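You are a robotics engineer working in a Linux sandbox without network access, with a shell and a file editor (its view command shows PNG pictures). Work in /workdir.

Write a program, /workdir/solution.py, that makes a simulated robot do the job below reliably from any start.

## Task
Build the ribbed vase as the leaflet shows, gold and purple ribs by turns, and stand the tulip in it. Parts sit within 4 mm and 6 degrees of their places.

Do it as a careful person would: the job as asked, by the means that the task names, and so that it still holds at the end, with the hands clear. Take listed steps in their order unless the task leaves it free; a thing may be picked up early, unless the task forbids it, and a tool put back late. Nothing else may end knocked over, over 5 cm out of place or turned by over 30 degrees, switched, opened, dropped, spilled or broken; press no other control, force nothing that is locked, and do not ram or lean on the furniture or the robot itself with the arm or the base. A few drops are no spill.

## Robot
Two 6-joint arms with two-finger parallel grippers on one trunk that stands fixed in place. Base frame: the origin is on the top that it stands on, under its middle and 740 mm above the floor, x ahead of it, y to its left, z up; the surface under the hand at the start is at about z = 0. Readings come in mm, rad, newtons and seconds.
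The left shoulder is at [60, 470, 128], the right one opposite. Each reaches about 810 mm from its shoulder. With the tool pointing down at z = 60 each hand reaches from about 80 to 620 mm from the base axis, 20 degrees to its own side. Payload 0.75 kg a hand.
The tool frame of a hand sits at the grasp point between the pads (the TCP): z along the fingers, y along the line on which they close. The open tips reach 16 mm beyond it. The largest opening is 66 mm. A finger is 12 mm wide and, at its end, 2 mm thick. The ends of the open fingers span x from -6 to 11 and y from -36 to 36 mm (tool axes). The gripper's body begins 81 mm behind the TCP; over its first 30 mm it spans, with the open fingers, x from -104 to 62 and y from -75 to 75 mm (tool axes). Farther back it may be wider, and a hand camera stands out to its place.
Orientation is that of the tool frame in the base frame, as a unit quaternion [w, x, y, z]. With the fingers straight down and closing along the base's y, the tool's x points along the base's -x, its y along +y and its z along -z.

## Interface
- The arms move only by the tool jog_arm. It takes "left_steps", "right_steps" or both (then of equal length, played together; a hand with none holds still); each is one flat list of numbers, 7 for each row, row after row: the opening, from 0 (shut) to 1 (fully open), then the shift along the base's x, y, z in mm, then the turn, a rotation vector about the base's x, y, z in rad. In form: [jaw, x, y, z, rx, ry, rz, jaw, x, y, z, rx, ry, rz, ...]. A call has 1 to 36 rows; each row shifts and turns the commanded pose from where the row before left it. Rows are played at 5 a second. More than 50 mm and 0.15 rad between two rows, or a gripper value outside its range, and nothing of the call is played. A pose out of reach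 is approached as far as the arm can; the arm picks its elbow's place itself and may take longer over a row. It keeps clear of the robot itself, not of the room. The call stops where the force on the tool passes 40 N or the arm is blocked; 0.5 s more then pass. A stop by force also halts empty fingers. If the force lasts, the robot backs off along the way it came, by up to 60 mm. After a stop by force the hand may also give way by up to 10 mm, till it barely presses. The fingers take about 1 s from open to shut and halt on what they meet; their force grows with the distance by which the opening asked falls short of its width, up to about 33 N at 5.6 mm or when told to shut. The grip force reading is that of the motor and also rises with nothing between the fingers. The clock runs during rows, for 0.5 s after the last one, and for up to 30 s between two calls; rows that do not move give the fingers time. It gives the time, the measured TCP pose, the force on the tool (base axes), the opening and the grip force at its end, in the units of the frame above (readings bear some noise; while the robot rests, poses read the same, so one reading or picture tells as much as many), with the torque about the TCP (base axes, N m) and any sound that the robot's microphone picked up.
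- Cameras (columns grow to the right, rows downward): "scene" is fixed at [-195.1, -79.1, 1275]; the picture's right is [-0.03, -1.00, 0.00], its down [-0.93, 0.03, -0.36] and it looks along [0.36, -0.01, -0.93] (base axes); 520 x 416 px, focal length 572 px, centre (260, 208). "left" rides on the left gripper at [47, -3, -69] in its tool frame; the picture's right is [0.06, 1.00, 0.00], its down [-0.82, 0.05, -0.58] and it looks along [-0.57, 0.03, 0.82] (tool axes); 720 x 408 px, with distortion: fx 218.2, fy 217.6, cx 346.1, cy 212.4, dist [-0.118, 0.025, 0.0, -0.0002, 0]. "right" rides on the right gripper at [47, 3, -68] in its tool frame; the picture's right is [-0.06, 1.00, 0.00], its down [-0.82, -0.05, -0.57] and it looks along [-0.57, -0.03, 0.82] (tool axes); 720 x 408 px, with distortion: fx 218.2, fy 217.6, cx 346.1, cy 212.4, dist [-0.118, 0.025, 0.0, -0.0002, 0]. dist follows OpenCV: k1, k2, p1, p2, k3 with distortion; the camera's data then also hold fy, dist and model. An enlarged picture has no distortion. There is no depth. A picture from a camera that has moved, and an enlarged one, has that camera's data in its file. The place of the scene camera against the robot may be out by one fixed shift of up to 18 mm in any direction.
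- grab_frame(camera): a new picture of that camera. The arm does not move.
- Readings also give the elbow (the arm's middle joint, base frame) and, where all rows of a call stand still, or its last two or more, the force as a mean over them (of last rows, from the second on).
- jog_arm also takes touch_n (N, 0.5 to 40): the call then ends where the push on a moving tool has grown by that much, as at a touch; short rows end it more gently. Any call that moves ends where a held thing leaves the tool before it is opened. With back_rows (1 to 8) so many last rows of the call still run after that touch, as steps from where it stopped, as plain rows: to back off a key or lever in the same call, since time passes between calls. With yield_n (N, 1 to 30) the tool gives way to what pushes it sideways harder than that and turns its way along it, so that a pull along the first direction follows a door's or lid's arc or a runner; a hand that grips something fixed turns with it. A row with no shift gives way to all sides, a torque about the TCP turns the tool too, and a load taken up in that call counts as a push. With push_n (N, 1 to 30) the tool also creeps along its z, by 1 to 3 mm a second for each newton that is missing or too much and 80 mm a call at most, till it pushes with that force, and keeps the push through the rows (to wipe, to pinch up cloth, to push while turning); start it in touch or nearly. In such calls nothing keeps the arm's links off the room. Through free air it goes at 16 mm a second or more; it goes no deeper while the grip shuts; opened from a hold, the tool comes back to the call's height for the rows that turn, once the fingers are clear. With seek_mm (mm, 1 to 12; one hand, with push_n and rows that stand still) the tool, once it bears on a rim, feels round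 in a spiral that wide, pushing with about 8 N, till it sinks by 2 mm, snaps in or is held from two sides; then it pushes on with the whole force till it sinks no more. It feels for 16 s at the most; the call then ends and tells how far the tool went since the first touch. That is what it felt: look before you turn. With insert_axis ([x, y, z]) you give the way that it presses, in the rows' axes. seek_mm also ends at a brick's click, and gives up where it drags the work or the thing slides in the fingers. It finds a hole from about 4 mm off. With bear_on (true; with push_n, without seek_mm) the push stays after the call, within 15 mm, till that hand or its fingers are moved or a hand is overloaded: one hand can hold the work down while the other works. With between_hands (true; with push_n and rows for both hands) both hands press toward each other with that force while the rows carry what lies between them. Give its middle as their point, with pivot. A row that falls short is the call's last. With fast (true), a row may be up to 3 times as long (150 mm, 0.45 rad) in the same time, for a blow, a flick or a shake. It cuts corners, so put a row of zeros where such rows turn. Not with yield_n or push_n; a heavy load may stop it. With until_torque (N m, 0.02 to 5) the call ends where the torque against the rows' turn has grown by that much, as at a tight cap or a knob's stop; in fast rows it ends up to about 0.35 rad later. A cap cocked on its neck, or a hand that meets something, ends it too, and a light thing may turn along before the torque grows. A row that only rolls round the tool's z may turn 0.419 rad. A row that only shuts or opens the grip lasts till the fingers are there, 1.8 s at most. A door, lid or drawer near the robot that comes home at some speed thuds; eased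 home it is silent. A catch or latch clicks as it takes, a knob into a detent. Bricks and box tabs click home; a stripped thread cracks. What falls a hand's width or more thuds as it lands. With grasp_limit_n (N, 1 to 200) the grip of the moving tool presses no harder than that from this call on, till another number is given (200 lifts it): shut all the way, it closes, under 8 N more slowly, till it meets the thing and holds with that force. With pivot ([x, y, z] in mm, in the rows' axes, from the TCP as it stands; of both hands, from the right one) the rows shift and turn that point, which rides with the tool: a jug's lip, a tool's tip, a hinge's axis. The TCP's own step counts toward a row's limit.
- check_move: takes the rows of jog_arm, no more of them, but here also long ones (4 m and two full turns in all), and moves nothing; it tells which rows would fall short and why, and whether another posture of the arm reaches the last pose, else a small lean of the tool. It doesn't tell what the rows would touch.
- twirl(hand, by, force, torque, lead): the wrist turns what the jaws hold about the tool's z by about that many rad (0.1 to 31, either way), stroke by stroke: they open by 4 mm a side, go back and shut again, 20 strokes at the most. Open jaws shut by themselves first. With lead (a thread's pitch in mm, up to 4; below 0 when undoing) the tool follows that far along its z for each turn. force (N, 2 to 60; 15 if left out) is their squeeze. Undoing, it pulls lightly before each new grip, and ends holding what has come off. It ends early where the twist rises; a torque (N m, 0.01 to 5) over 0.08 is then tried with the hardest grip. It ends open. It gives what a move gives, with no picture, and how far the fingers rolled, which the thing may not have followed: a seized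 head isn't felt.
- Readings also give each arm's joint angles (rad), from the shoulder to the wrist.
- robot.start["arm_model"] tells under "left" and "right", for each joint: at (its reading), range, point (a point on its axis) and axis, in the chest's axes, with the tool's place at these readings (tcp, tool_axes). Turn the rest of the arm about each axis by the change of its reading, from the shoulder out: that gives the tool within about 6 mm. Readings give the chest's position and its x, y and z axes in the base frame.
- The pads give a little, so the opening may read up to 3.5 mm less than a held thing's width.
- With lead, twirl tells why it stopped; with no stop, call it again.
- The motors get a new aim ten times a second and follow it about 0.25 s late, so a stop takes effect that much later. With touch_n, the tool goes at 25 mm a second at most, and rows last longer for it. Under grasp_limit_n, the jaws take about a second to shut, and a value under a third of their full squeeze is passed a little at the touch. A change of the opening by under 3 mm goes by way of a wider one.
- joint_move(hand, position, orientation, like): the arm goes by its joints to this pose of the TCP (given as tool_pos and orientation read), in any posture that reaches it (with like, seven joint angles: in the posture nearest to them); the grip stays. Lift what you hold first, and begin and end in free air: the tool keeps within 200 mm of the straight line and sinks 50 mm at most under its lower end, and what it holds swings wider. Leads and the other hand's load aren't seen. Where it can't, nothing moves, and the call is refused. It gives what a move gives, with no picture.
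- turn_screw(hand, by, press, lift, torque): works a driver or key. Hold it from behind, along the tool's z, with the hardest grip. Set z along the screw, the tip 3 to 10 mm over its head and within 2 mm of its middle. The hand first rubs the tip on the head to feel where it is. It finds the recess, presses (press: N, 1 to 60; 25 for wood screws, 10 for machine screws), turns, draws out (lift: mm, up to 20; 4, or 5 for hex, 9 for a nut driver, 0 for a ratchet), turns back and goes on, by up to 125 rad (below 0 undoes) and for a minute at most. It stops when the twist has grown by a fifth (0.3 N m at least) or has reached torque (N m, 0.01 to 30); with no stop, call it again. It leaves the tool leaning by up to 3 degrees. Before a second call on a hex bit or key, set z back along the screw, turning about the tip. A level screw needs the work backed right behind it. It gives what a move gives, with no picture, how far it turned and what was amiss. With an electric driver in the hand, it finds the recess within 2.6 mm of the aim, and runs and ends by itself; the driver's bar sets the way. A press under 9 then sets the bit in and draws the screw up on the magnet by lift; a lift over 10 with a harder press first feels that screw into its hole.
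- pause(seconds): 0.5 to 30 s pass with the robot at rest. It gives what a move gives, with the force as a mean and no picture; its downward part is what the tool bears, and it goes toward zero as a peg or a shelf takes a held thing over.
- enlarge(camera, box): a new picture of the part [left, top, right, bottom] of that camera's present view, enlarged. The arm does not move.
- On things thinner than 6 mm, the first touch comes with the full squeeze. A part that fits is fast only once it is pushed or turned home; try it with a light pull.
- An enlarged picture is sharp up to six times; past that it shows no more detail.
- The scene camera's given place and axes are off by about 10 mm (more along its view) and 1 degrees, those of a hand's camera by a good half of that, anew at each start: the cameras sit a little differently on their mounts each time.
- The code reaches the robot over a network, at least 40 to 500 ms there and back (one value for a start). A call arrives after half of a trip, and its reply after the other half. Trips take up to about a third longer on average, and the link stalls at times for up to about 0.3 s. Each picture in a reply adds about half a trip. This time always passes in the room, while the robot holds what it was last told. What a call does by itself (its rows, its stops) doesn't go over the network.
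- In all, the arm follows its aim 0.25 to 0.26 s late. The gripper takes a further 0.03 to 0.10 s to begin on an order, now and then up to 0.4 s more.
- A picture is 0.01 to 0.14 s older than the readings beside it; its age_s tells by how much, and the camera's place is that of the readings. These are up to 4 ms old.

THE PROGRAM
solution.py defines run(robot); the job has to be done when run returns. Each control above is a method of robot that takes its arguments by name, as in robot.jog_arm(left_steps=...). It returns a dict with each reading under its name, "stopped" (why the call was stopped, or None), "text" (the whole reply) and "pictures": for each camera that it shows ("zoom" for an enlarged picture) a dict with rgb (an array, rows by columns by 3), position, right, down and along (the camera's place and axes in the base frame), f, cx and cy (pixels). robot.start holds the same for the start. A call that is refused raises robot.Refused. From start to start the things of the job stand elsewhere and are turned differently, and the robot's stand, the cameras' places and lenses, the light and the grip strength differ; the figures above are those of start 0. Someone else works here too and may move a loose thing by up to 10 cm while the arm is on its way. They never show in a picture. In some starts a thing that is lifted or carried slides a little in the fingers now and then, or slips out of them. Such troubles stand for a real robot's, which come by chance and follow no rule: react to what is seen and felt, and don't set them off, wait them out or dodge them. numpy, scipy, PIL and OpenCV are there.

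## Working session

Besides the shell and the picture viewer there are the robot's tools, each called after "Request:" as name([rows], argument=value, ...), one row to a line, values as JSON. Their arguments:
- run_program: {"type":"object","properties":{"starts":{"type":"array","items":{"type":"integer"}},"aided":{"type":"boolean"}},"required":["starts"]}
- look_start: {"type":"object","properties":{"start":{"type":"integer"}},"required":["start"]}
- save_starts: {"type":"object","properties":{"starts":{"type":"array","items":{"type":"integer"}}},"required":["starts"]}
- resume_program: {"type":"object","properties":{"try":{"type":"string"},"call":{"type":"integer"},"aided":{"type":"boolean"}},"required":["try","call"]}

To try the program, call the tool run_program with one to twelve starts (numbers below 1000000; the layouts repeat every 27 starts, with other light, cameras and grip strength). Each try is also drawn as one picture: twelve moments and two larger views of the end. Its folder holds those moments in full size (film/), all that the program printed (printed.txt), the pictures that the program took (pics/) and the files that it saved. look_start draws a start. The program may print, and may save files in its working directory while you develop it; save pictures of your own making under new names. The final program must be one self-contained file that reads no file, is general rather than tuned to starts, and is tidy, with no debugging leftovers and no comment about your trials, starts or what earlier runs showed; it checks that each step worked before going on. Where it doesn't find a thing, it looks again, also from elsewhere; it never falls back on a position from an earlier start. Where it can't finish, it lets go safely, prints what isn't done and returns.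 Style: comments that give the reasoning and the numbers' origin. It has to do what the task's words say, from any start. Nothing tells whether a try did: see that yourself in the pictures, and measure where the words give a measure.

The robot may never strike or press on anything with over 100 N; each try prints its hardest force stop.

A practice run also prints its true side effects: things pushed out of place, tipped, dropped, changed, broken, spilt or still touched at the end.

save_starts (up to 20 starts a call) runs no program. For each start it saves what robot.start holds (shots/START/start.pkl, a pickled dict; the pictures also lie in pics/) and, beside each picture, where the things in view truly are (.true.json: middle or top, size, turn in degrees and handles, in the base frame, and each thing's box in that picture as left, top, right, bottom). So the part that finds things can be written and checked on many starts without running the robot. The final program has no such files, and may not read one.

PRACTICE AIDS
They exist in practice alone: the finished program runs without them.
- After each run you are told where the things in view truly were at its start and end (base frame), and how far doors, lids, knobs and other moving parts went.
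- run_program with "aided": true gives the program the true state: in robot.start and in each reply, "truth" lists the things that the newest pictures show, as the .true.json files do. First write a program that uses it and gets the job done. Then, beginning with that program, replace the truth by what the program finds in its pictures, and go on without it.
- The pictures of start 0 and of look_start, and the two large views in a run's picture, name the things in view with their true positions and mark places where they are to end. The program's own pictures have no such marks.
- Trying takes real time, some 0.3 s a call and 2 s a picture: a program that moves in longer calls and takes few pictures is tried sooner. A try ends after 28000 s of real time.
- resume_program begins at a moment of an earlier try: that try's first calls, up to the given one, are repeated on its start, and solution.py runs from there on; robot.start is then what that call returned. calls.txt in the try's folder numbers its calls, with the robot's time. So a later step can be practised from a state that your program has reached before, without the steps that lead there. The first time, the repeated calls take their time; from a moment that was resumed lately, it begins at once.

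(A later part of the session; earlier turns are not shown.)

```bash
cd /workdir; ls; ls src dev runs; wc -l src/* dev/*; cat src/a_base.py
```

```text
dev
pics
runs
shots
solution.py
src
start0
dev:
kin.py
mont.py
probe_base.py
replay.py
tail.py
v0.py
v1.py

runs:
003_start3
004_start3
005_start3
006_start11
006_start2
006_start6
007_start2

src:
a_base.py
b_arm.py
  287 src/a_base.py
  287 src/b_arm.py
   27 dev/kin.py
   12 dev/mont.py
   36 dev/probe_base.py
   19 dev/replay.py
   22 dev/tail.py
   37 dev/v0.py
  106 dev/v1.py
  833 total
"""Build the ribbed vase and stand the tulip in it."""
import itertools
import math

import cv2
import numpy as np
from scipy import ndimage as ndi
from scipy.optimize import least_squares
from scipy.spatial.transform import Rotation

BOARD_Z = 8.0
BOARD_BOX = (-115.0, 165.0, -320.0, 320.0)
PITCH = 20.0
GRID_ORIGIN = np.array([5.0, 0.0])
FOOT_R, FOOT_TOP = 64.0, 30.0
EX, EY, EZ = np.eye(3)
DOWN = np.diag([-1.0, 1.0, -1.0])


class Trouble(Exception):
    """A step that cannot be finished."""


# ---------------------------------------------------------------- geometry

def vec(*parts):
    return np.hstack(parts).astype(float)


def unit(a):
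    return a / np.maximum(np.linalg.norm(a, axis=-1, keepdims=True), 1e-12)


def norm(a):
    return float(np.linalg.norm(a))


def turn(w):
    return cv2.Rodrigues(np.asarray(w, float))[0]


def rotvec(R):
    return Rotation.from_matrix(R).as_rotvec()


def about(axis, degrees):
    return turn(axis * math.radians(degrees))


def heading(degrees):
    return vec(math.cos(math.radians(degrees)), math.sin(math.radians(degrees)), 0)


def wrap(angle, period=2 * math.pi):
    return (angle + period / 2) % period - period / 2


class Pose:
    """A rigid frame: its origin p and its axes, the columns of R."""

    def __init__(self, p=(0, 0, 0), R=np.eye(3)):
        self.p, self.R = np.array(p, float), np.array(R, float)

    def __matmul__(self, other):
        return Pose(self.p + self.R @ other.p, self.R @ other.R)

    def __call__(self, points):
        return np.asarray(points, float) @ self.R.T + self.p

    def inv(self):
        return Pose(-self.R.T @ self.p, self.R.T)

    def shifted(self, *d):
        return Pose(self.p + vec(*d), self.R)

    def nudged(self, step):
        """Shifted by step[:3] and turned about its own origin by step[3:]."""
        return Pose(self.p + step[:3], turn(step[3:]) @ self.R)

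    def to(self, other):
        """The step that nudges this frame onto the other."""
        return vec(other.p - self.p, rotvec(other.R @ self.R.T))


# ----------------------------------------------------------------- cameras

class View:
    """A picture, its lens, and the pose from which it was taken."""

    def __init__(self, pic):
        self.rgb = np.asarray(pic["rgb"])
        self.size = np.array(self.rgb.shape[1::-1])
        self.f = vec(pic["f"], pic.get("fy", pic["f"]))
        # The given centre counts from the pixels' edges, arrays from their middles.
        self.centre = vec(pic["cx"], pic["cy"]) - 0.5
        self.dist = np.zeros(4) if pic.get("dist") is None else np.array(pic["dist"])[:4]
        u, _, vt = np.linalg.svd(np.array([pic["right"], pic["down"], pic["along"]], float).T)
        self.read = Pose(pic["position"], u @ vt)
        self.pose = self.read
        self.tool = None

    def _distort(self, xy):
        k1, k2, p1, p2 = self.dist
        x, y = xy[..., 0], xy[..., 1]
        r2 = x * x + y * y
        gain = 1 + k1 * r2 + k2 * r2 * r2
        return np.stack([x * gain + 2 * p1 * x * y + p2 * (r2 + 2 * x * x),
                         y * gain + 2 * p2 * x * y + p1 * (r2 + 2 * y * y)], -1)

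    def pixels(self, points, pose=None):
        c = (pose or self.pose).inv()(points)
        return self._distort(c[..., :2] / np.maximum(c[..., 2:], 1.0)) * self.f + self.centre

    def sights(self, uv):
        """Unit lines of sight through these pixels, in the camera's own axes."""
        seen = (np.asarray(uv, float) - self.centre) / self.f
        xy = seen.copy()
        for _ in range(12):
            xy += 0.8 * (seen - self._distort(xy))
        return unit(np.concatenate([xy, np.ones_like(xy[..., :1])], -1))

    def rays(self, uv):
        return self.sights(uv) @ self.pose.R.T

    def on_level(self, uv, z):
        rays = self.rays(uv)
        return self.pose.p + rays * ((z - self.pose.p[2]) / np.minimum(rays[..., 2:], -1e-3))

    def shows(self, uv, margin=2):
        return np.all((uv >= margin) & (uv <= self.size - 1 - margin), -1)

    def log_colours(self, blur):
        """Logarithms turn the light's strength and cast into mere offsets."""
        return np.log(cv2.GaussianBlur(self.rgb.astype(np.float32), (0, 0), blur) + 6)


def sample(image, uv):
    """Bilinear values of an image at pixel places of any shape."""
    flat = np.clip(uv.reshape(-1, 2), -1e4, 1e4)[:, ::-1].T
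    if image.ndim == 2:
        return ndi.map_coordinates(image, flat, order=1, mode="nearest").reshape(uv.shape[:-1])
    return np.stack([sample(image[..., c], uv) for c in range(image.shape[2])], -1)


# ------------------------------------------- the camera's place over the mat

def mat_mask(view):
    """The pixels that have the mat's teal, judged against this picture's own teal."""
    g = view.log_colours(1.0)
    green, blue, light = g[..., 1] - g[..., 0], g[..., 2] - g[..., 1], g.mean(2)
    seed = (green > 0.12) & (abs(blue) < 0.3) & (light > 3.1) & (light < 5.0)
    if seed.sum() < 300:
        return np.zeros(seed.shape, bool)
    green0 = np.percentile(green[seed], 65)
    seed &= green > 0.7 * green0
    blue0, light0 = np.median(blue[seed]), np.median(light[seed])
    return ((green > 0.55 * green0) & (abs(blue - blue0) < 0.14)
            & (light > light0 - 0.9) & (light < light0 + 0.6))


def grid_points(view, mat, sigma):
    """Points on the mat's pale lines: pixel places, directions and weights."""
    g = np.log(view.rgb.astype(np.float32).mean(2) + 6)
    gx, gy, xx, xy, yy = (ndi.gaussian_filter(g, sigma, order=o)
                          for o in ((0, 1), (1, 0), (0, 2), (1, 1), (2, 0)))
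    spread = np.hypot((xx - yy) / 2, xy)
    across, along = (xx + yy) / 2 - spread, (xx + yy) / 2 + spread
    angle = 0.5 * np.arctan2(-2 * xy, yy - xx)
    nx, ny = np.cos(angle), np.sin(angle)
    crest = -(gx * nx + gy * ny) / np.minimum(across, -1e-9)
    dx, dy, strength = crest * nx, crest * ny, -across * sigma ** 2
    ok = (ndi.binary_erosion(mat, iterations=int(2 * sigma + 0.5)) & (abs(dx) <= 0.5) & (abs(dy) <= 0.5)
          & (abs(along) < 0.5 * abs(across)) & (strength > 0.006))
    # Grain makes crests too, but only a line's neighbours share its direction.
    w = np.where(ok, strength, 0)
    c2, s2, total = (ndi.gaussian_filter(w * k, 2 * sigma) for k in (np.cos(2 * angle), np.sin(2 * angle), 1))
    smooth = 0.5 * np.arctan2(s2, c2)
    ok &= (np.hypot(c2, s2) > 0.6 * total) & (np.cos(2 * (smooth - angle)) > 0.6)
    rows, cols = np.nonzero(ok)
    best = np.argsort(-strength[ok])[:5000]
    uv = np.stack([cols + dx[ok], rows + dy[ok]], 1)[best]
    tangent = np.stack([-np.sin(smooth[ok]), np.cos(smooth[ok])], 1)[best]
    weight = strength[ok][best]
    return uv, tangent, np.minimum(weight / np.percentile(weight, 70), 1) if len(weight) else weight


def square_to_grid(R, sights, normals, weight):
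    """Turn the camera till the lines run along the board's axes, wherever they lie.

    Gives the new axes, which coordinate each point's line fixes, and which points agree."""
    index = np.arange(len(sights))
    for width in (0.2, 0.15, 0.1, 0.07, 0.05, 0.04, 0.04):
        n = normals @ R.T
        scale = np.sqrt(np.maximum(1 - (sights @ R.T)[:, :2] ** 2, 0.05))
        axis = np.argmin(abs(n[:, :2] / scale), 1)
        miss = (n[:, :2] / scale)[index, axis]
        J = np.cross(n, np.eye(3)[axis]) / scale[index, axis][:, None]
        Jw = J.T * (weight / (1 + (miss / width) ** 2) ** 2)
        R = turn(-np.linalg.solve(Jw @ J + 0.3 * np.eye(3), Jw @ miss)) @ R
    return R, 1 - axis, (abs(miss) < 0.2) & ((sights @ R.T)[:, 2] < -0.25)


def fit_grid(pose, sights, coord, weight, apart, focal):
    """Pull the points onto their nearest lines, on a patch that grows from one spot."""
    index = np.arange(len(sights))
    for width, reach in ((2, 50), (1.5, 60), (1.5, 80), (1, 110), (1, 150), (1, 220),
                         (1, 400), (0.7, 2000), (0.5, 2000), (0.5, 2000)):
        rays = sights @ pose.R.T
        length = (pose.p[2] - BOARD_Z) / np.maximum(-rays[:, 2], 0.05)
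        off = wrap(pose.p[coord] + rays[index, coord] * length - GRID_ORIGIN[coord], PITCH)
        slope = np.eye(3)[coord]
        slope[:, 2] = rays[index, coord] / np.maximum(-rays[:, 2], 0.05)
        per_mm = focal / (length * np.linalg.norm(slope, axis=1))
        miss = off * per_mm
        J = np.hstack([slope, np.cross(rays * length[:, None], slope)]) * per_mm[:, None]
        Jw = J.T * (weight / (1 + (miss / width) ** 2) ** 2 * (PITCH * per_mm > 4) * (apart < reach))
        info = Jw @ J
        pose = pose.nudged(-np.linalg.solve(info + np.diag([1e-2] * 3 + [3e3] * 3), Jw @ miss))
    return float(weight @ (abs(miss) < 0.5) / weight.sum()), pose, info


def misplaced_teal(view, mat, pose, shifts):
    """For each shift of the camera, the share of teal that would lie where no mat can show."""
    rows, cols = np.nonzero(ndi.binary_erosion(mat, iterations=2)[::3, ::3])
    step = max(1, len(rows) // 2500)
    rays = view.sights(3.0 * np.stack([cols, rows], 1)[::step]) @ pose.R.T
    rays = rays[rays[:, 2] < -0.15]
    eye = (pose.p + shifts)[:, None]
    low, high = (eye[..., :2] + rays[:, :2] * ((z - eye[..., 2:]) / rays[:, 2:]) for z in (BOARD_Z, FOOT_TOP))
    x, y = low[..., 0], low[..., 1]
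    x0, x1, y0, y1 = BOARD_BOX
    wrong = (x < x0 - 2) | (x > x1 + 2) | (y < y0 - 2) | (y > y1 + 2)
    wrong |= (abs(x + 30) < 17) & (abs(abs(y) - 190) < 66)
    wrong |= ((abs(x - 100) < 18) & (abs(y - 150) < 18)) | ((abs(x - 95) < 15) & (abs(y + 140) < 15))
    wrong |= np.minimum(np.hypot(x, y), np.linalg.norm(high, axis=-1)) < FOOT_R - 2
    return wrong.mean(1)


def locate_camera(view, guess, cells):
    """The camera's true pose over the mat and that pose's covariance, or None.

    The grid gives the pose but for whole squares; `cells` is how many squares the guess
    may be out, which the outlines of the mat and of the things on it then settle."""
    mat = mat_mask(view)
    height = guess.p[2] - BOARD_Z
    sigma = float(np.clip(0.4 * view.f[0] / max(height, 50), 1, 3))
    uv, tangent, weight = grid_points(view, mat, sigma)
    if len(uv) < 150:
        return None
    sights = view.sights(uv)
    R, coord, keep = square_to_grid(guess.R, sights, unit(np.cross(sights, view.sights(uv + tangent))), weight)
    if min((keep & (coord == 0)).sum(), (keep & (coord == 1)).sum()) < 50:
        return None
    sights, coord, weight = sights[keep], coord[keep], weight[keep]
    rays = sights @ R.T
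    flat = rays[:, :2] / -rays[:, 2:]
    own = flat[np.arange(len(flat)), coord]
    spots = flat[::max(1, len(flat) // 40)]
    near = np.exp(-((spots[:, None] - flat) ** 2).sum(2) * (height / 70) ** 2) * weight * rays[:, 2] ** 2
    order = np.argsort(-np.minimum(near[:, coord == 0].sum(1), near[:, coord == 1].sum(1)))
    best = (0.0, None, None)
    for spot in order[:25:5]:
        # Round one spot, the lines' spacing gives the height and their phase the place.
        heights = height + np.arange(-30.0, 31.0)
        waves = np.exp(2j * np.pi / PITCH * np.outer(heights, own)) * near[spot]
        sums = np.stack([waves[:, coord == k].sum(1) for k in (0, 1)], 1)
        k = np.argmax(abs(sums).sum(1))
        xy = guess.p[:2] + wrap(GRID_ORIGIN - np.angle(sums[k]) * PITCH / (2 * np.pi) - guess.p[:2], PITCH)
        apart = np.linalg.norm(flat - spots[spot], axis=1) * height
        fit = fit_grid(Pose(vec(xy, heights[k] + BOARD_Z), R), sights, coord, weight, apart, view.f[0] / sigma)
        best = max(best, fit, key=lambda f: f[0])
        if best[0] > 0.85:
            break
    share, pose, info = best
    if share < 0.75:
        return None
    pose = pose.shifted(np.round((guess.p - pose.p)[:2] / PITCH) * PITCH, 0)
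    if cells:
        span = range(-cells, cells + 1)
        shifts = PITCH * np.array([(i, j, 0) for i in span for j in span])
        wrong = misplaced_teal(view, mat, pose, shifts)
        first, second = np.argsort(wrong)[:2]
        if wrong[second] - wrong[first] < 0.008:
            return None
        pose = pose.shifted(shifts[first])
    # Neighbouring points share their errors, so each counts as good to 0.6 px only.
    return pose, 0.36 * np.linalg.inv(info + 1e-6 * np.eye(6))
```

```bash
cd /workdir; cat src/b_arm.py; cat dev/tail.py dev/replay.py dev/mont.py
```

```text
# -------------------------------------------------------------------- arms

# Two straight edges of an open finger's outline, as the hand camera sees it (tool axes,
# mirrored in y for the other finger): the finger's back, then the far edge of its pad.
FINGER_EDGES = np.array([[[6.5, 36.5, 14.5], [4.3, 53.0, -12.0]],
                         [[-5.5, 34.3, 5.5], [-20.4, 38.9, -30.0]]])
MAX_GAP = 66.0


def finger_edge_points(views, mount):
    """Lines of sight to points on the fingers' edges, each with its edge's two ends."""
    # The fingers are dark in every picture, while what lies behind them is bright in some.
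    image = np.log(cv2.GaussianBlur(np.max([v.rgb.max(2) for v in views], 0).astype(np.float32), (0, 0), 0.8) + 10)
    view = views[0]
    ends = np.repeat(np.concatenate([FINGER_EDGES, FINGER_EDGES * [1, -1, 1]]), 12, 0)
    points = ends[:, 0] + np.tile(np.linspace(0, 1, 12), 4)[:, None] * (ends[:, 1] - ends[:, 0])
    outward = unit(np.diff(view.pixels(ends, mount), axis=1)[:, 0])[:, ::-1] * [1, -1]
    outward *= np.repeat([1, -1, -1, 1], 12)[:, None]
    span = np.arange(-12.0, 12.1, 1.0)
    shifts = np.array(list(itertools.product(span, span, span[::2])))
    uv = view.pixels(points - shifts[:, None], mount)
    contrast = np.minimum(sample(image, uv + 2.5 * outward) - sample(image, uv - 2.5 * outward), 1.0)
    k = np.argmax(contrast.mean(1))
    steps = np.arange(-3.5, 3.6, 0.25)
    rise = np.maximum(np.diff(np.exp(sample(image, uv[k][:, None] + steps[:, None] * outward[:, None])), axis=1), 0) ** 2
    found = uv[k] + (rise @ (steps[1:] - 0.125) / (rise.sum(1) + 1e-9))[:, None] * outward
    good = contrast[k] > 0.35
    return (view.sights(found[good]), ends[good]) if good.mean() > 0.7 else None


class Arm:
    """One arm: its kinematics, the errors of its readings, and its motion.

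    "Read" poses are those of the robot's readings, in the base frame. All others are true
    poses in the board's frame."""

    # The error model and how far each part may be out: the base's place and turn on the
    # board, five joints' zero points, their bending under the hand's weight, the camera's seat.
    SPREAD = vec([300, 300, 1.5, 0.1], [0.015, 0.015, 0.05, 0.05, 0.05], [0.002, 0.003, 0.008, 0.008, 0.008],
                 [5, 5, 5], [0.008] * 3)

    def __init__(self, link, side):
        self.link, self.side = link, side
        self.sign = 1 if side == "right" else -1
        model = link.state["arm_model"][side]
        points, at = np.array(model["point"]) + link.state["chest position"], model["at"]
        self.shoulder = points[1]
        upper = points[3] - points[1]
        self.lengths = norm(upper), norm(points[5] - points[3]), norm(np.subtract(model["tcp"], model["point"][5]))
        # Joints are counted here by the links' own directions; the upper arm is cranked.
        self.crank = math.atan2(norm(upper[:2]), upper[2]) - at[1]
        self.limits = np.sort([self._joints(r) for r in np.array(model["range"]).T], 0)
        self.limits[0, 2] = 0.3
        self.command = self.read_pose()
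        self.jaw = 1.0
        self.errors = np.zeros(len(self.SPREAD))
        self.fixes, self.finger_points = [], None
        self.mounts = [self.command.inv() @ View(link.state["pictures"][side]).read]
        self.read_mount = self.mounts[0]

    # ---- readings

    def reading(self, name):
        return self.link.state[self.side + "_" + name]

    def read_pose(self):
        w, x, y, z = self.reading("orientation")
        return Pose(self.reading("tool_pos"), Rotation.from_quat([x, y, z, w]).as_matrix())

    def _joints(self, r):
        return vec(self.sign * r[0], r[1] + self.crank, r[3] - self.crank, self.sign * r[4], r[5], self.sign * r[6])

    def joints(self, read=None):
        """The joint angles; the pose is read more finely than they are."""
        coarse = self._joints(self.reading("joint angles"))
        fine = self.inverse(read or self.read_pose(), coarse)
        return coarse if fine is None or abs(fine - coarse).max() > 0.02 else fine

    def pose(self):
        return self.true_pose(self.joints())

    def gap(self):
        return self.reading("finger_gap")

    # ---- kinematics

    def chain(self, q):
        """The tool's read pose, and a point on each joint's axis with that axis."""
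        base = turn(EZ * q[0])
        fore = base @ turn(EY * (q[1] + q[2]))
        rolled = fore @ turn(EZ * q[3])
        R = rolled @ turn(EY * q[4]) @ turn(EZ * q[5])
        elbow = self.shoulder + base @ vec(math.sin(q[1]), 0, math.cos(q[1])) * self.lengths[0]
        wrist = elbow + fore[:, 2] * self.lengths[1]
        return (Pose(wrist + R[:, 2] * self.lengths[2], R),
                np.array([self.shoulder, self.shoulder, elbow, wrist, wrist, wrist]),
                np.array([EZ, base[:, 1], base[:, 1], fore[:, 2], rolled[:, 1], R[:, 2]]))

    def inverse(self, read, near=np.zeros(6)):
        """Elbow-up joint angles for a read pose, with the wrist as it is in `near`; or None."""
        l1, l2, l3 = self.lengths
        w = read.p - l3 * read.R[:, 2] - self.shoulder
        cos_bend = (w @ w - l1 * l1 - l2 * l2) / (2 * l1 * l2)
        if abs(cos_bend) >= 1:
            return None
        swing, bend = math.atan2(w[1], w[0]), math.acos(cos_bend)
        lean = math.atan2(norm(w[:2]), w[2]) - math.atan2(l2 * math.sin(bend), l1 + l2 * cos_bend)
        M = (turn(EZ * swing) @ turn(EY * (lean + bend))).T @ read.R
        roll, pitch = math.atan2(M[1, 2], M[0, 2]), math.acos(np.clip(M[2, 2], -1, 1))
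        twist = math.atan2(M[2, 1], -M[2, 0])
        if abs(wrap(roll - near[3])) > math.pi / 2:
            roll, pitch, twist = wrap(roll + math.pi), -pitch, wrap(twist + math.pi)
        return vec(swing, lean, bend, roll, pitch, twist)

    def _weight(self, q):
        """The pull of the hand's weight on each joint, as a lever in units of 100 mm."""
        tool, points, axes = self.chain(q)
        lever = tool((-15, 0, -110)) - points
        return (axes[:, 1] * lever[:, 0] - axes[:, 0] * lever[:, 1]) / 100

    def _joint_errors(self, q, errors):
        return vec(0, errors[4:9] + errors[9:14] * self._weight(q)[1:])

    def base(self, errors=None):
        errors = self.errors if errors is None else errors
        return Pose(errors[:3], turn(EZ * errors[3]))

    def mount(self, errors=None):
        return self.read_mount.nudged((self.errors if errors is None else errors)[14:])

    def true_pose(self, q, errors=None):
        errors = self.errors if errors is None else errors
        return self.base(errors) @ self.chain(q + self._joint_errors(q, errors))[0]

    def solve(self, pose, near=np.zeros(6), margin=0.08):
        """The joint readings at which the tool truly has this pose; None if out of reach."""
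        q = self.inverse(self.base().inv() @ pose, near)
        if q is None:
            return None
        q = q - self._joint_errors(q, self.errors)
        return q if np.all((q > self.limits[0] + margin) & (q < self.limits[1] - margin)) else None

    # ---- calibration

    def learn(self, q, camera, covariance):
        """Refit the error model with one more true pose of the camera."""
        # The model itself holds to about 0.2 mm and 0.03 degrees.
        root = np.linalg.cholesky(np.linalg.inv(covariance + np.diag([0.2 ** 2] * 3 + [0.0005 ** 2] * 3))).T
        if not self.fixes:
            self.errors[:2] += (camera.p - (self.true_pose(q) @ self.mount()).p)[:2]
        self.fixes.append((q, self._weight(q), camera, root))
        self.refit()

    def refit(self):
        for _ in range(3):
            e = self.errors
            H, g = np.diag(self.SPREAD ** -2), -e * self.SPREAD ** -2
            base, mount = self.base(), self.mount()
            for q, weight, camera, root in self.fixes:
                tool, points, axes = self.chain(q + vec(0, e[4:9] + e[9:14] * weight[1:]))
                tool, points, axes = base @ tool, base(points), axes @ base.R.T
                seen = tool @ mount
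                by_joint = np.hstack([np.cross(axes, seen.p - points), axes])[1:].T
                J = root @ np.column_stack([np.eye(6)[:, :3], vec(np.cross(EZ, seen.p - base.p), EZ), by_joint,
                                            by_joint * weight[1:], np.kron(np.eye(2), tool.R)])
                miss = root @ seen.to(camera)
                trust = 1 / math.sqrt(1 + miss @ miss / 12)
                H, g = H + trust * J.T @ J, g + trust * J.T @ miss
            if self.finger_points is not None:
                miss = self._finger_miss(e)
                J = np.stack([(self._finger_miss(e + 1e-4 * d) - miss) / 1e-4 for d in np.eye(len(e))[14:]], 1)
                Jw = J.T / (1 + (miss / 0.4) ** 2)
                H[14:, 14:] += Jw @ J
                g[14:] -= Jw @ miss
            self.errors = e + np.linalg.solve(H, g)

    def _finger_miss(self, errors):
        """How far the finger edges' points lie off the model; a whole edge is good to about 1 px."""
        sights, ends = self.finger_points
        mount = self.mount(errors)
        normal = unit(np.cross(ends[:, 0] - mount.p, ends[:, 1] - mount.p))
        return (sights @ mount.R.T * normal).sum(1) * 70

    def look(self, box=None, cells=0):
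        """Take a picture. Its pose comes from the mat's grid if that shows, else from the model."""
        if box is None:
            view = View(self.link.call("grab_frame", camera=self.side)["pictures"][self.side])
        else:
            view = View(self.link.call("enlarge", camera=self.side, box=box)["pictures"]["zoom"])
        return self.place_view(view, cells)

    def place_view(self, view, cells=0):
        if not self.finger_points and len(self.mounts) < 8:
            self.mounts.append(self.read_pose().inv() @ view.read)
            self.read_mount = self.mounts[0].nudged(np.mean([self.mounts[0].to(m) for m in self.mounts], 0))
        q = self.joints(view.read @ self.read_mount.inv())
        guess = self.true_pose(q) @ self.mount()
        fix = locate_camera(view, guess, cells)
        view.fixed = fix is not None and (cells > 0 or norm(fix[0].p - guess.p) < 7)
        view.pose = guess
        if view.fixed:
            self.learn(q, *fix)
            # Where the grid says little, as along the line of sight, the model fills in.
            guess, loose = self.true_pose(q) @ self.mount(), np.diag([0.5 ** 2] * 3 + [0.002 ** 2] * 3)
            view.pose = guess.nudged(loose @ np.linalg.solve(loose + fix[1], guess.to(fix[0])))
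        view.tool = view.pose @ self.mount().inv()
        return view

    # ---- motion

    def rows_to(self, reads, speed):
        """Rows that lead the command through these read poses at so many mm a row."""
        rows = []
        for read in reads:
            step = self.command.to(read)
            count = max(1, math.ceil(max(norm(step[:3]) / speed, norm(step[3:]) / min(0.14, speed / 200))))
            rows += [vec(self.jaw, step / count)] * count
            self.command = read
        return rows

    def play(self, rows, **options):
        """Play rows; gives why they were cut short, or None."""
        for i in range(0, len(rows), 36):
            reply = self.link.call("jog_arm", **{self.side + "_steps": np.ravel(rows[i:i + 36]).tolist()}, **options)
            stopped = reply["stopped"] or ("out of reach" if "out of reach" in reply["text"] else None)
            if stopped:
                # A call that is cut short leaves the command about where the hand is.
                self.command = self.read_pose()
                return stopped
        return None

    def route(self, goals):
        """Joint angles along straight lines through these poses; the hand turns as its joints would."""
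        q, path = self.joints(), []
        here = self.true_pose(q)
        for goal in goals:
            end = self.solve(goal, q * 0.5, 0.02)
            if end is None:
                raise Trouble("the %s hand cannot reach %s" % (self.side, np.round(goal.p)))
            count = max(1, math.ceil(max(norm(goal.p - here.p) / 35, abs(end - q).max() / 0.12)))
            start = q
            for t in np.arange(1, count + 1) / count:
                between = start + t * (end - start)
                level = norm(here.to(goal)[3:]) < 0.3
                R = here.nudged(t * here.to(goal)).R if level else self.true_pose(between).R
                q = self.solve(Pose(here.p + t * (goal.p - here.p), R), between, 0.02)
                q = between if q is None or abs(q - between).max() > 1 else q
                path.append(q)
            here = goal
        return path

    def move(self, *goals, speed=40.0, **options):
        reads = [self.chain(q)[0] for q in self.route(goals)]
        return self.play(self.rows_to(reads, speed), **options)

    def set_jaw(self, gap, **options):
        self.jaw = float(np.clip(gap / MAX_GAP, 0, 1))
        return self.play([vec(self.jaw, np.zeros(6))] * 2, **options)

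    def nudge(self, step, speed=10.0, **options):
        """Shift and turn the command by a step that is given in the board's frame."""
        R = self.base().R.T
        return self.play(self.rows_to([self.command.nudged(vec(R @ step[:3], R @ step[3:]))], speed), **options)

    def settle(self, goal, within=0.7, tries=6):
        """Friction leaves the tool short of its command: add what is missing till it is there."""
        for _ in range(tries):
            step = self.pose().to(goal)
            if norm(step[:3]) < within and norm(step[3:]) < within / 70:
                break
            self.nudge(step)
        return norm(self.pose().to(goal)[:3])


class Link:
    """The robot, with its newest readings."""

    def __init__(self, robot):
        self.robot = robot
        self.state = dict(robot.start)

    def call(self, name, **arguments):
        reply = getattr(self.robot, name)(**arguments)
        self.state.update(reply)
        return reply


# ======================= development only
import pickle as _pickle
np.set_printoptions(precision=1, suppress=True, linewidth=200)
class _Rec:
    def __init__(s, robot):
        s._r = robot; s.start = robot.start; s.Refused = robot.Refused; s.log = [('start', {}, robot.start)]
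    def __getattr__(s, name):
        def f(**k):
            r = getattr(s._r, name)(**k); s.log.append((name, k, r)); return r
        return f
_run = run
def run(robot):
    if getattr(robot, 'replay', False): return _run(robot)
    rec = _Rec(robot)
    try: _run(rec)
    finally:
        for n, k, r in rec.log:
            for p in r['pictures'].values():
                p['png'] = cv2.imencode('.png', p['rgb'])[1]
        _pickle.dump([(n, k, {**r, 'pictures': {c: {a: b for a, b in p.items() if a != 'rgb'} for c, p in r['pictures'].items()}}) for n, k, r in rec.log], open('log.pkl', 'wb'))
import pickle, cv2, glob, numpy as np
def load(run):
    path=sorted(glob.glob(f'/workdir/runs/{run}*/log.pkl'))[-1]
    L=pickle.load(open(path,'rb'))
    for n,k,r in L:
        for p in r['pictures'].values():
            if 'png' in p: p['rgb']=cv2.imdecode(p.pop('png'),1)
    return L
class End(BaseException): pass
class Replay:
    replay=True
    class Refused(Exception): pass
    def __init__(s,run): s.L=load(run); s.start=s.L[0][2]; s.i=0
    def __getattr__(s,name):
        def f(**k):
            s.i+=1
            if s.i>=len(s.L) or s.L[s.i][0]!=name: raise End(f'{s.i} {name}')
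            return s.L[s.i][2]
        return f
import cv2,numpy as np,sys
def mont(ims,cols,out='/tmp/a.png',scale=1.0):
    h=max(i.shape[0] for i in ims); w=max(i.shape[1] for i in ims)
    rows=(len(ims)+cols-1)//cols
    M=np.zeros((rows*h,cols*w,3),np.uint8)
    for k,i in enumerate(ims):
        if i.ndim==2: i=np.dstack([i]*3)
        M[k//cols*h:k//cols*h+i.shape[0],k%cols*w:k%cols*w+i.shape[1]]=i
    if scale!=1: M=cv2.resize(M,None,fx=scale,fy=scale,interpolation=cv2.INTER_AREA if scale<1 else cv2.INTER_CUBIC)
    cv2.imwrite(out,M)
if __name__=='__main__':
    mont([cv2.imread(f) for f in sys.argv[3:]],int(sys.argv[1]),scale=float(sys.argv[2]))
```

View /workdir/start0/pics/000_scene.png

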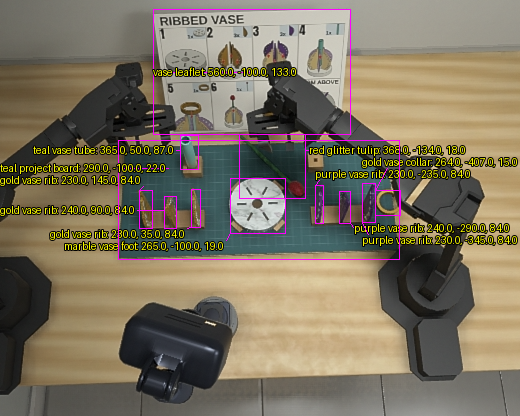

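```bash
cd /workdir; cat solution.py | head -80; ls runs/006_start2 runs/006_start2/pics | head -60; cat shots/0/pics/*scene.true.json | head -c 5000
```

```text
import numpy as np, pickle, time
from scipy.spatial.transform import Rotation as Rot
def q2R(q): return Rot.from_quat([q[1],q[2],q[3],q[0]]).as_matrix()
def R2q(R):
    x,y,z,w=Rot.from_matrix(R).as_quat(); return [float(w),float(x),float(y),float(z)]
DOWN=np.diag([-1.,1,-1])
def Rz(a): return Rot.from_euler('z',a,degrees=True).as_matrix()
def Ry(a): return Rot.from_euler('y',a,degrees=True).as_matrix()
def Rx(a): return Rot.from_euler('x',a,degrees=True).as_matrix()
class P:
    def __init__(s,robot):
        s.r=robot; s.last=robot.start; s.log=[('start',{},robot.start)]
        s.cmd={h:(np.array(s.last[h+'_tool_pos'],float),q2R(s.last[h+'_orientation'])) for h in('left','right')}
        s.jaw={'left':1.,'right':1.}
    def call(s,name,**k):
        t=time.time()
        r=getattr(s.r,name)(**k)
        s.log.append((name,k,r))
        if 'left_tool_pos' in r: s.last=r
        s.dt=time.time()-t
        return r
    def pose(s,h): return np.array(s.last[h+'_tool_pos'],float),q2R(s.last[h+'_orientation'])
    def go(s,h,p=None,R=None,jaw=None,step=30,hold=1,**k):
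        p0,R0=s.cmd[h]
        p=p0 if p is None else np.array(p,float); R=R0 if R is None else R
        if jaw is not None: s.jaw[h]=jaw
        d=p-p0; w=Rot.from_matrix(R@R0.T).as_rotvec()
        n=max(1,int(np.ceil(max(np.linalg.norm(d)/step,np.linalg.norm(w)/0.12))))
        rows=[[s.jaw[h],*(d/n),*(w/n)]]*n+[[s.jaw[h],0,0,0,0,0,0]]*hold
        for i in range(0,len(rows),36):
            r=s.call('jog_arm',**{h+'_steps':[float(x) for row in rows[i:i+36] for x in row]},**k)
        s.cmd[h]=(p,R)
        pm,Rm=s.pose(h)
        print(h,'go',p.round(1),'err',(pm-p).round(1),np.degrees(Rot.from_matrix(Rm@R.T).as_rotvec()).round(1),'F',r[h+'_wrist_force'],'stop',r['stopped'],list(r['pictures']),'t',r['time_s'],'dt %.1f'%s.dt)
        return r
    def save(s): pickle.dump(s.log,open('log.pkl','wb'))
import numpy as np
from scipy.spatial.transform import Rotation as Rot
def rotv(w): return Rot.from_rotvec(w).as_matrix()
class Kin:
    def __init__(s,start,h):
        m=start['arm_model'][h]; k=[i for i,a in enumerate(m['axis']) if any(a)]; s.k=k
        s.q0=np.array(m['at'])[k]; s.lim=np.array(m['range'])[k]
        o=np.array([0,0,128.])
        s.pt=np.array(m['point'])[k]+o; s.ax=np.array(m['axis'])[k]; s.ax/=np.linalg.norm(s.ax,axis=1,keepdims=True)
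        s.tcp=np.array(m['tcp'])+o; U,_,V=np.linalg.svd(np.array(m['tool_axes']).T); s.R0=U@V
    def fk(s,q,full=False):
        R=np.eye(3); t=np.zeros(3); P=[];A=[]
        Q=rotv(s.ax*(q-s.q0)[:,None])
        for i in range(6):
            P.append(R@s.pt[i]+t); A.append(R@s.ax[i])
            t=t+R@(s.pt[i]-Q[i]@s.pt[i]); R=R@Q[i]
        p=R@s.tcp+t
        return (p,R@s.R0,np.array(P),np.array(A)) if full else (p,R@s.R0)
    def ik(s,p,R,q):
        q=np.array(q,float)
        for _ in range(40):
            p1,R1,P,A=s.fk(q,True)
            e=np.r_[p-p1,200*Rot.from_matrix(R@R1.T).as_rotvec()]
            if abs(e).max()<1e-3: break
            J=np.hstack([np.cross(A,p1-P),200*A]).T
            d=np.linalg.solve(J.T@J+np.eye(6)*4,J.T@e); q+=d*min(1,.4/abs(d).max())
        return q,abs(e).max()
import builtins
def run(robot):
    s=P(robot); h='right'; K=Kin(robot.start,h); pr=builtins.print; builtins.print=lambda *a,**k:None
    rec=[]
    def note(tag):
        q,_=K.ik(*s.cmd[h],np.array(s.last[h+'_joint angles'])[K.k])
        qm,_=K.ik(*s.pose(h),q)
        rec.append((tag,s.last['time_s'],q,np.array(s.last[h+'_joint angles'])[K.k],qm,s.cmd[h][0],s.pose(h)[0],s.last[h+'_wrist_force']))
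    try:
        s.go('left',[300,330,280],DOWN)
        s.go(h,[240,-60,260],DOWN); s.go(h,[240,-60,150]); note('arr')
        for i in range(6): s.call('pause',seconds=0.5); note('pause')
        s.call('pause',seconds=5); note('pause5')
        for i in range(3): s.go(h,hold=0); note('zero')
        q=rec[-1][2].copy()
        for j in (0,1,2,4,3):
            for d in [5]*6+[-5]*12+[5]*6:
runs/006_start2:
calls.txt
film
film.png
log.pkl
pics
printed.txt
solution.py

runs/006_start2/pics:
000_left.json
000_left.png
000_right.json
000_right.png
000_scene.json
000_scene.png
003_right.json
003_right.png
006_right.json
006_right.png
008_right.json
008_right.png
010_right.json
010_right.png
013_right.json
013_right.png
015_right.json
015_right.png
018_right.json
018_right.png
021_right.json
021_right.png
023_right.json
023_right.png
026_right.json
026_right.png
029_right.json
029_right.png
032_right.json
032_right.png
034_right.json
034_right.png
038_right.json
038_right.png
040_right.json
040_right.png
043_right.json
043_right.png
046_right.json
046_right.png
048_right.json
048_right.png
051_right.json
051_right.png
054_right.json
054_right.png
057_right.json
057_right.png
059_right.json
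059_right.png
{"time_s": 0.0, "things": [{"name": "gold vase rib", "centre": [230.0, 35.0, 84.0], "size": [55.0, 7.0, 146.0], "yaw": -180.0, "tilt": 0, "foot_top_z": [11.0, 157.0], "box": [191, 189, 200, 227]}, {"name": "purple vase rib", "centre": [230.0, -235.0, 84.0], "size": [55.0, 7.0, 146.0], "yaw": -180.0, "tilt": 0, "foot_top_z": [11.0, 157.0], "box": [315, 185, 323, 223]}, {"name": "gold vase rib", "centre": [240.0, 90.0, 84.0], "size": [55.0, 7.0, 146.0], "yaw": 0.0, "tilt": 0, "foot_top_z": [11.0, 157.0], "box": [164, 196, 176, 228]}, {"name": "purple vase rib", "centre": [240.0, -290.0, 84.0], "size": [55.0, 7.0, 146.0], "yaw": 0.0, "tilt": 0, "foot_top_z": [11.0, 157.0], "box": [339, 191, 350, 223]}, {"name": "gold vase rib", "centre": [230.0, 145.0, 84.0], "size": [55.0, 7.0, 146.0], "yaw": -180.0, "tilt": 0, "foot_top_z": [11.0, 157.0], "box": [139, 190, 152, 228]}, {"name": "purple vase rib", "centre": [230.0, -345.0, 84.0], "size": [55.0, 7.0, 146.0], "yaw": -180.0, "tilt": 0, "foot_top_z": [11.0, 157.0], "box": [362, 183, 375, 222]}, {"name": "teal vase tube", "centre": [365.0, 50.0, 87.0], "size": [24.0, 24.0, 158.0], "yaw": -90.0, "tilt": 0, "foot_top_z": [8.0, 166.0], "box": [180, 135, 198, 169]}, {"name": "gold vase collar", "centre": [264.0, -407.0, 15.0], "size": [59.0, 59.0, 13.0], "yaw": -161.0, "tilt": 0, "foot_top_z": [8.0, 21.0], "box": [375, 190, 400, 215]}, {"name": "red glitter tulip", "centre": [368.0, -134.0, 18.0], "size": [34.0, 34.0, 222.0], "yaw": -50.0, "tilt": 86, "foot_top_z": [-7.0, 44.0], "box": [239, 134, 305, 198]}, {"name": "marble vase foot", "centre": [265.0, -100.0, 19.0], "size": [128.0, 128.0, 22.0], "yaw": -90.0, "tilt": 0, "foot_top_z": [8.0, 30.0], "box": [230, 178, 285, 233]}, {"name": "teal project board", "centre":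 [290.0, -100.0, 22.0], "size": [640.0, 280.0, 43.0], "yaw": -90.0, "tilt": 0, "foot_top_z": [0.0, 43.0], "box": [118, 140, 399, 259]}, {"name": "vase leaflet", "centre": [560.0, -100.0, 133.0], "size": [420.0, 193.0, 265.0], "yaw": -90.0, "tilt": 0, "foot_top_z": [0.0, 265.0], "box": [153, 9, 350, 134]}]}
```

```bash
cd /workdir; ls runs/006_start2/pics/*.png | head -40; python3 dev/mont.py 3 0.9 $(ls runs/006_start2/pics/*right.png | head -12)
```

```text
runs/006_start2/pics/000_left.png
runs/006_start2/pics/000_right.png
runs/006_start2/pics/000_scene.png
runs/006_start2/pics/003_right.png
runs/006_start2/pics/006_right.png
runs/006_start2/pics/008_right.png
runs/006_start2/pics/010_right.png
runs/006_start2/pics/013_right.png
runs/006_start2/pics/015_right.png
runs/006_start2/pics/018_right.png
runs/006_start2/pics/021_right.png
runs/006_start2/pics/023_right.png
runs/006_start2/pics/026_right.png
runs/006_start2/pics/029_right.png
runs/006_start2/pics/032_right.png
runs/006_start2/pics/034_right.png
runs/006_start2/pics/038_right.png
runs/006_start2/pics/040_right.png
runs/006_start2/pics/043_right.png
runs/006_start2/pics/046_right.png
runs/006_start2/pics/048_right.png
runs/006_start2/pics/051_right.png
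runs/006_start2/pics/054_right.png
runs/006_start2/pics/057_right.png
runs/006_start2/pics/059_right.png
runs/006_start2/pics/062_right.png
runs/006_start2/pics/065_right.png
runs/006_start2/pics/067_right.png
runs/006_start2/pics/070_right.png
runs/006_start2/pics/074_left.png
runs/006_start2/pics/076_left.png
runs/006_start2/pics/079_left.png
runs/006_start2/pics/081_left.png
runs/006_start2/pics/084_left.png
runs/006_start2/pics/086_left.png
runs/006_start2/pics/089_left.png
runs/006_start2/pics/092_left.png
runs/006_start2/pics/095_left.png
runs/006_start2/pics/097_left.png
runs/006_start2/pics/100_left.png
```

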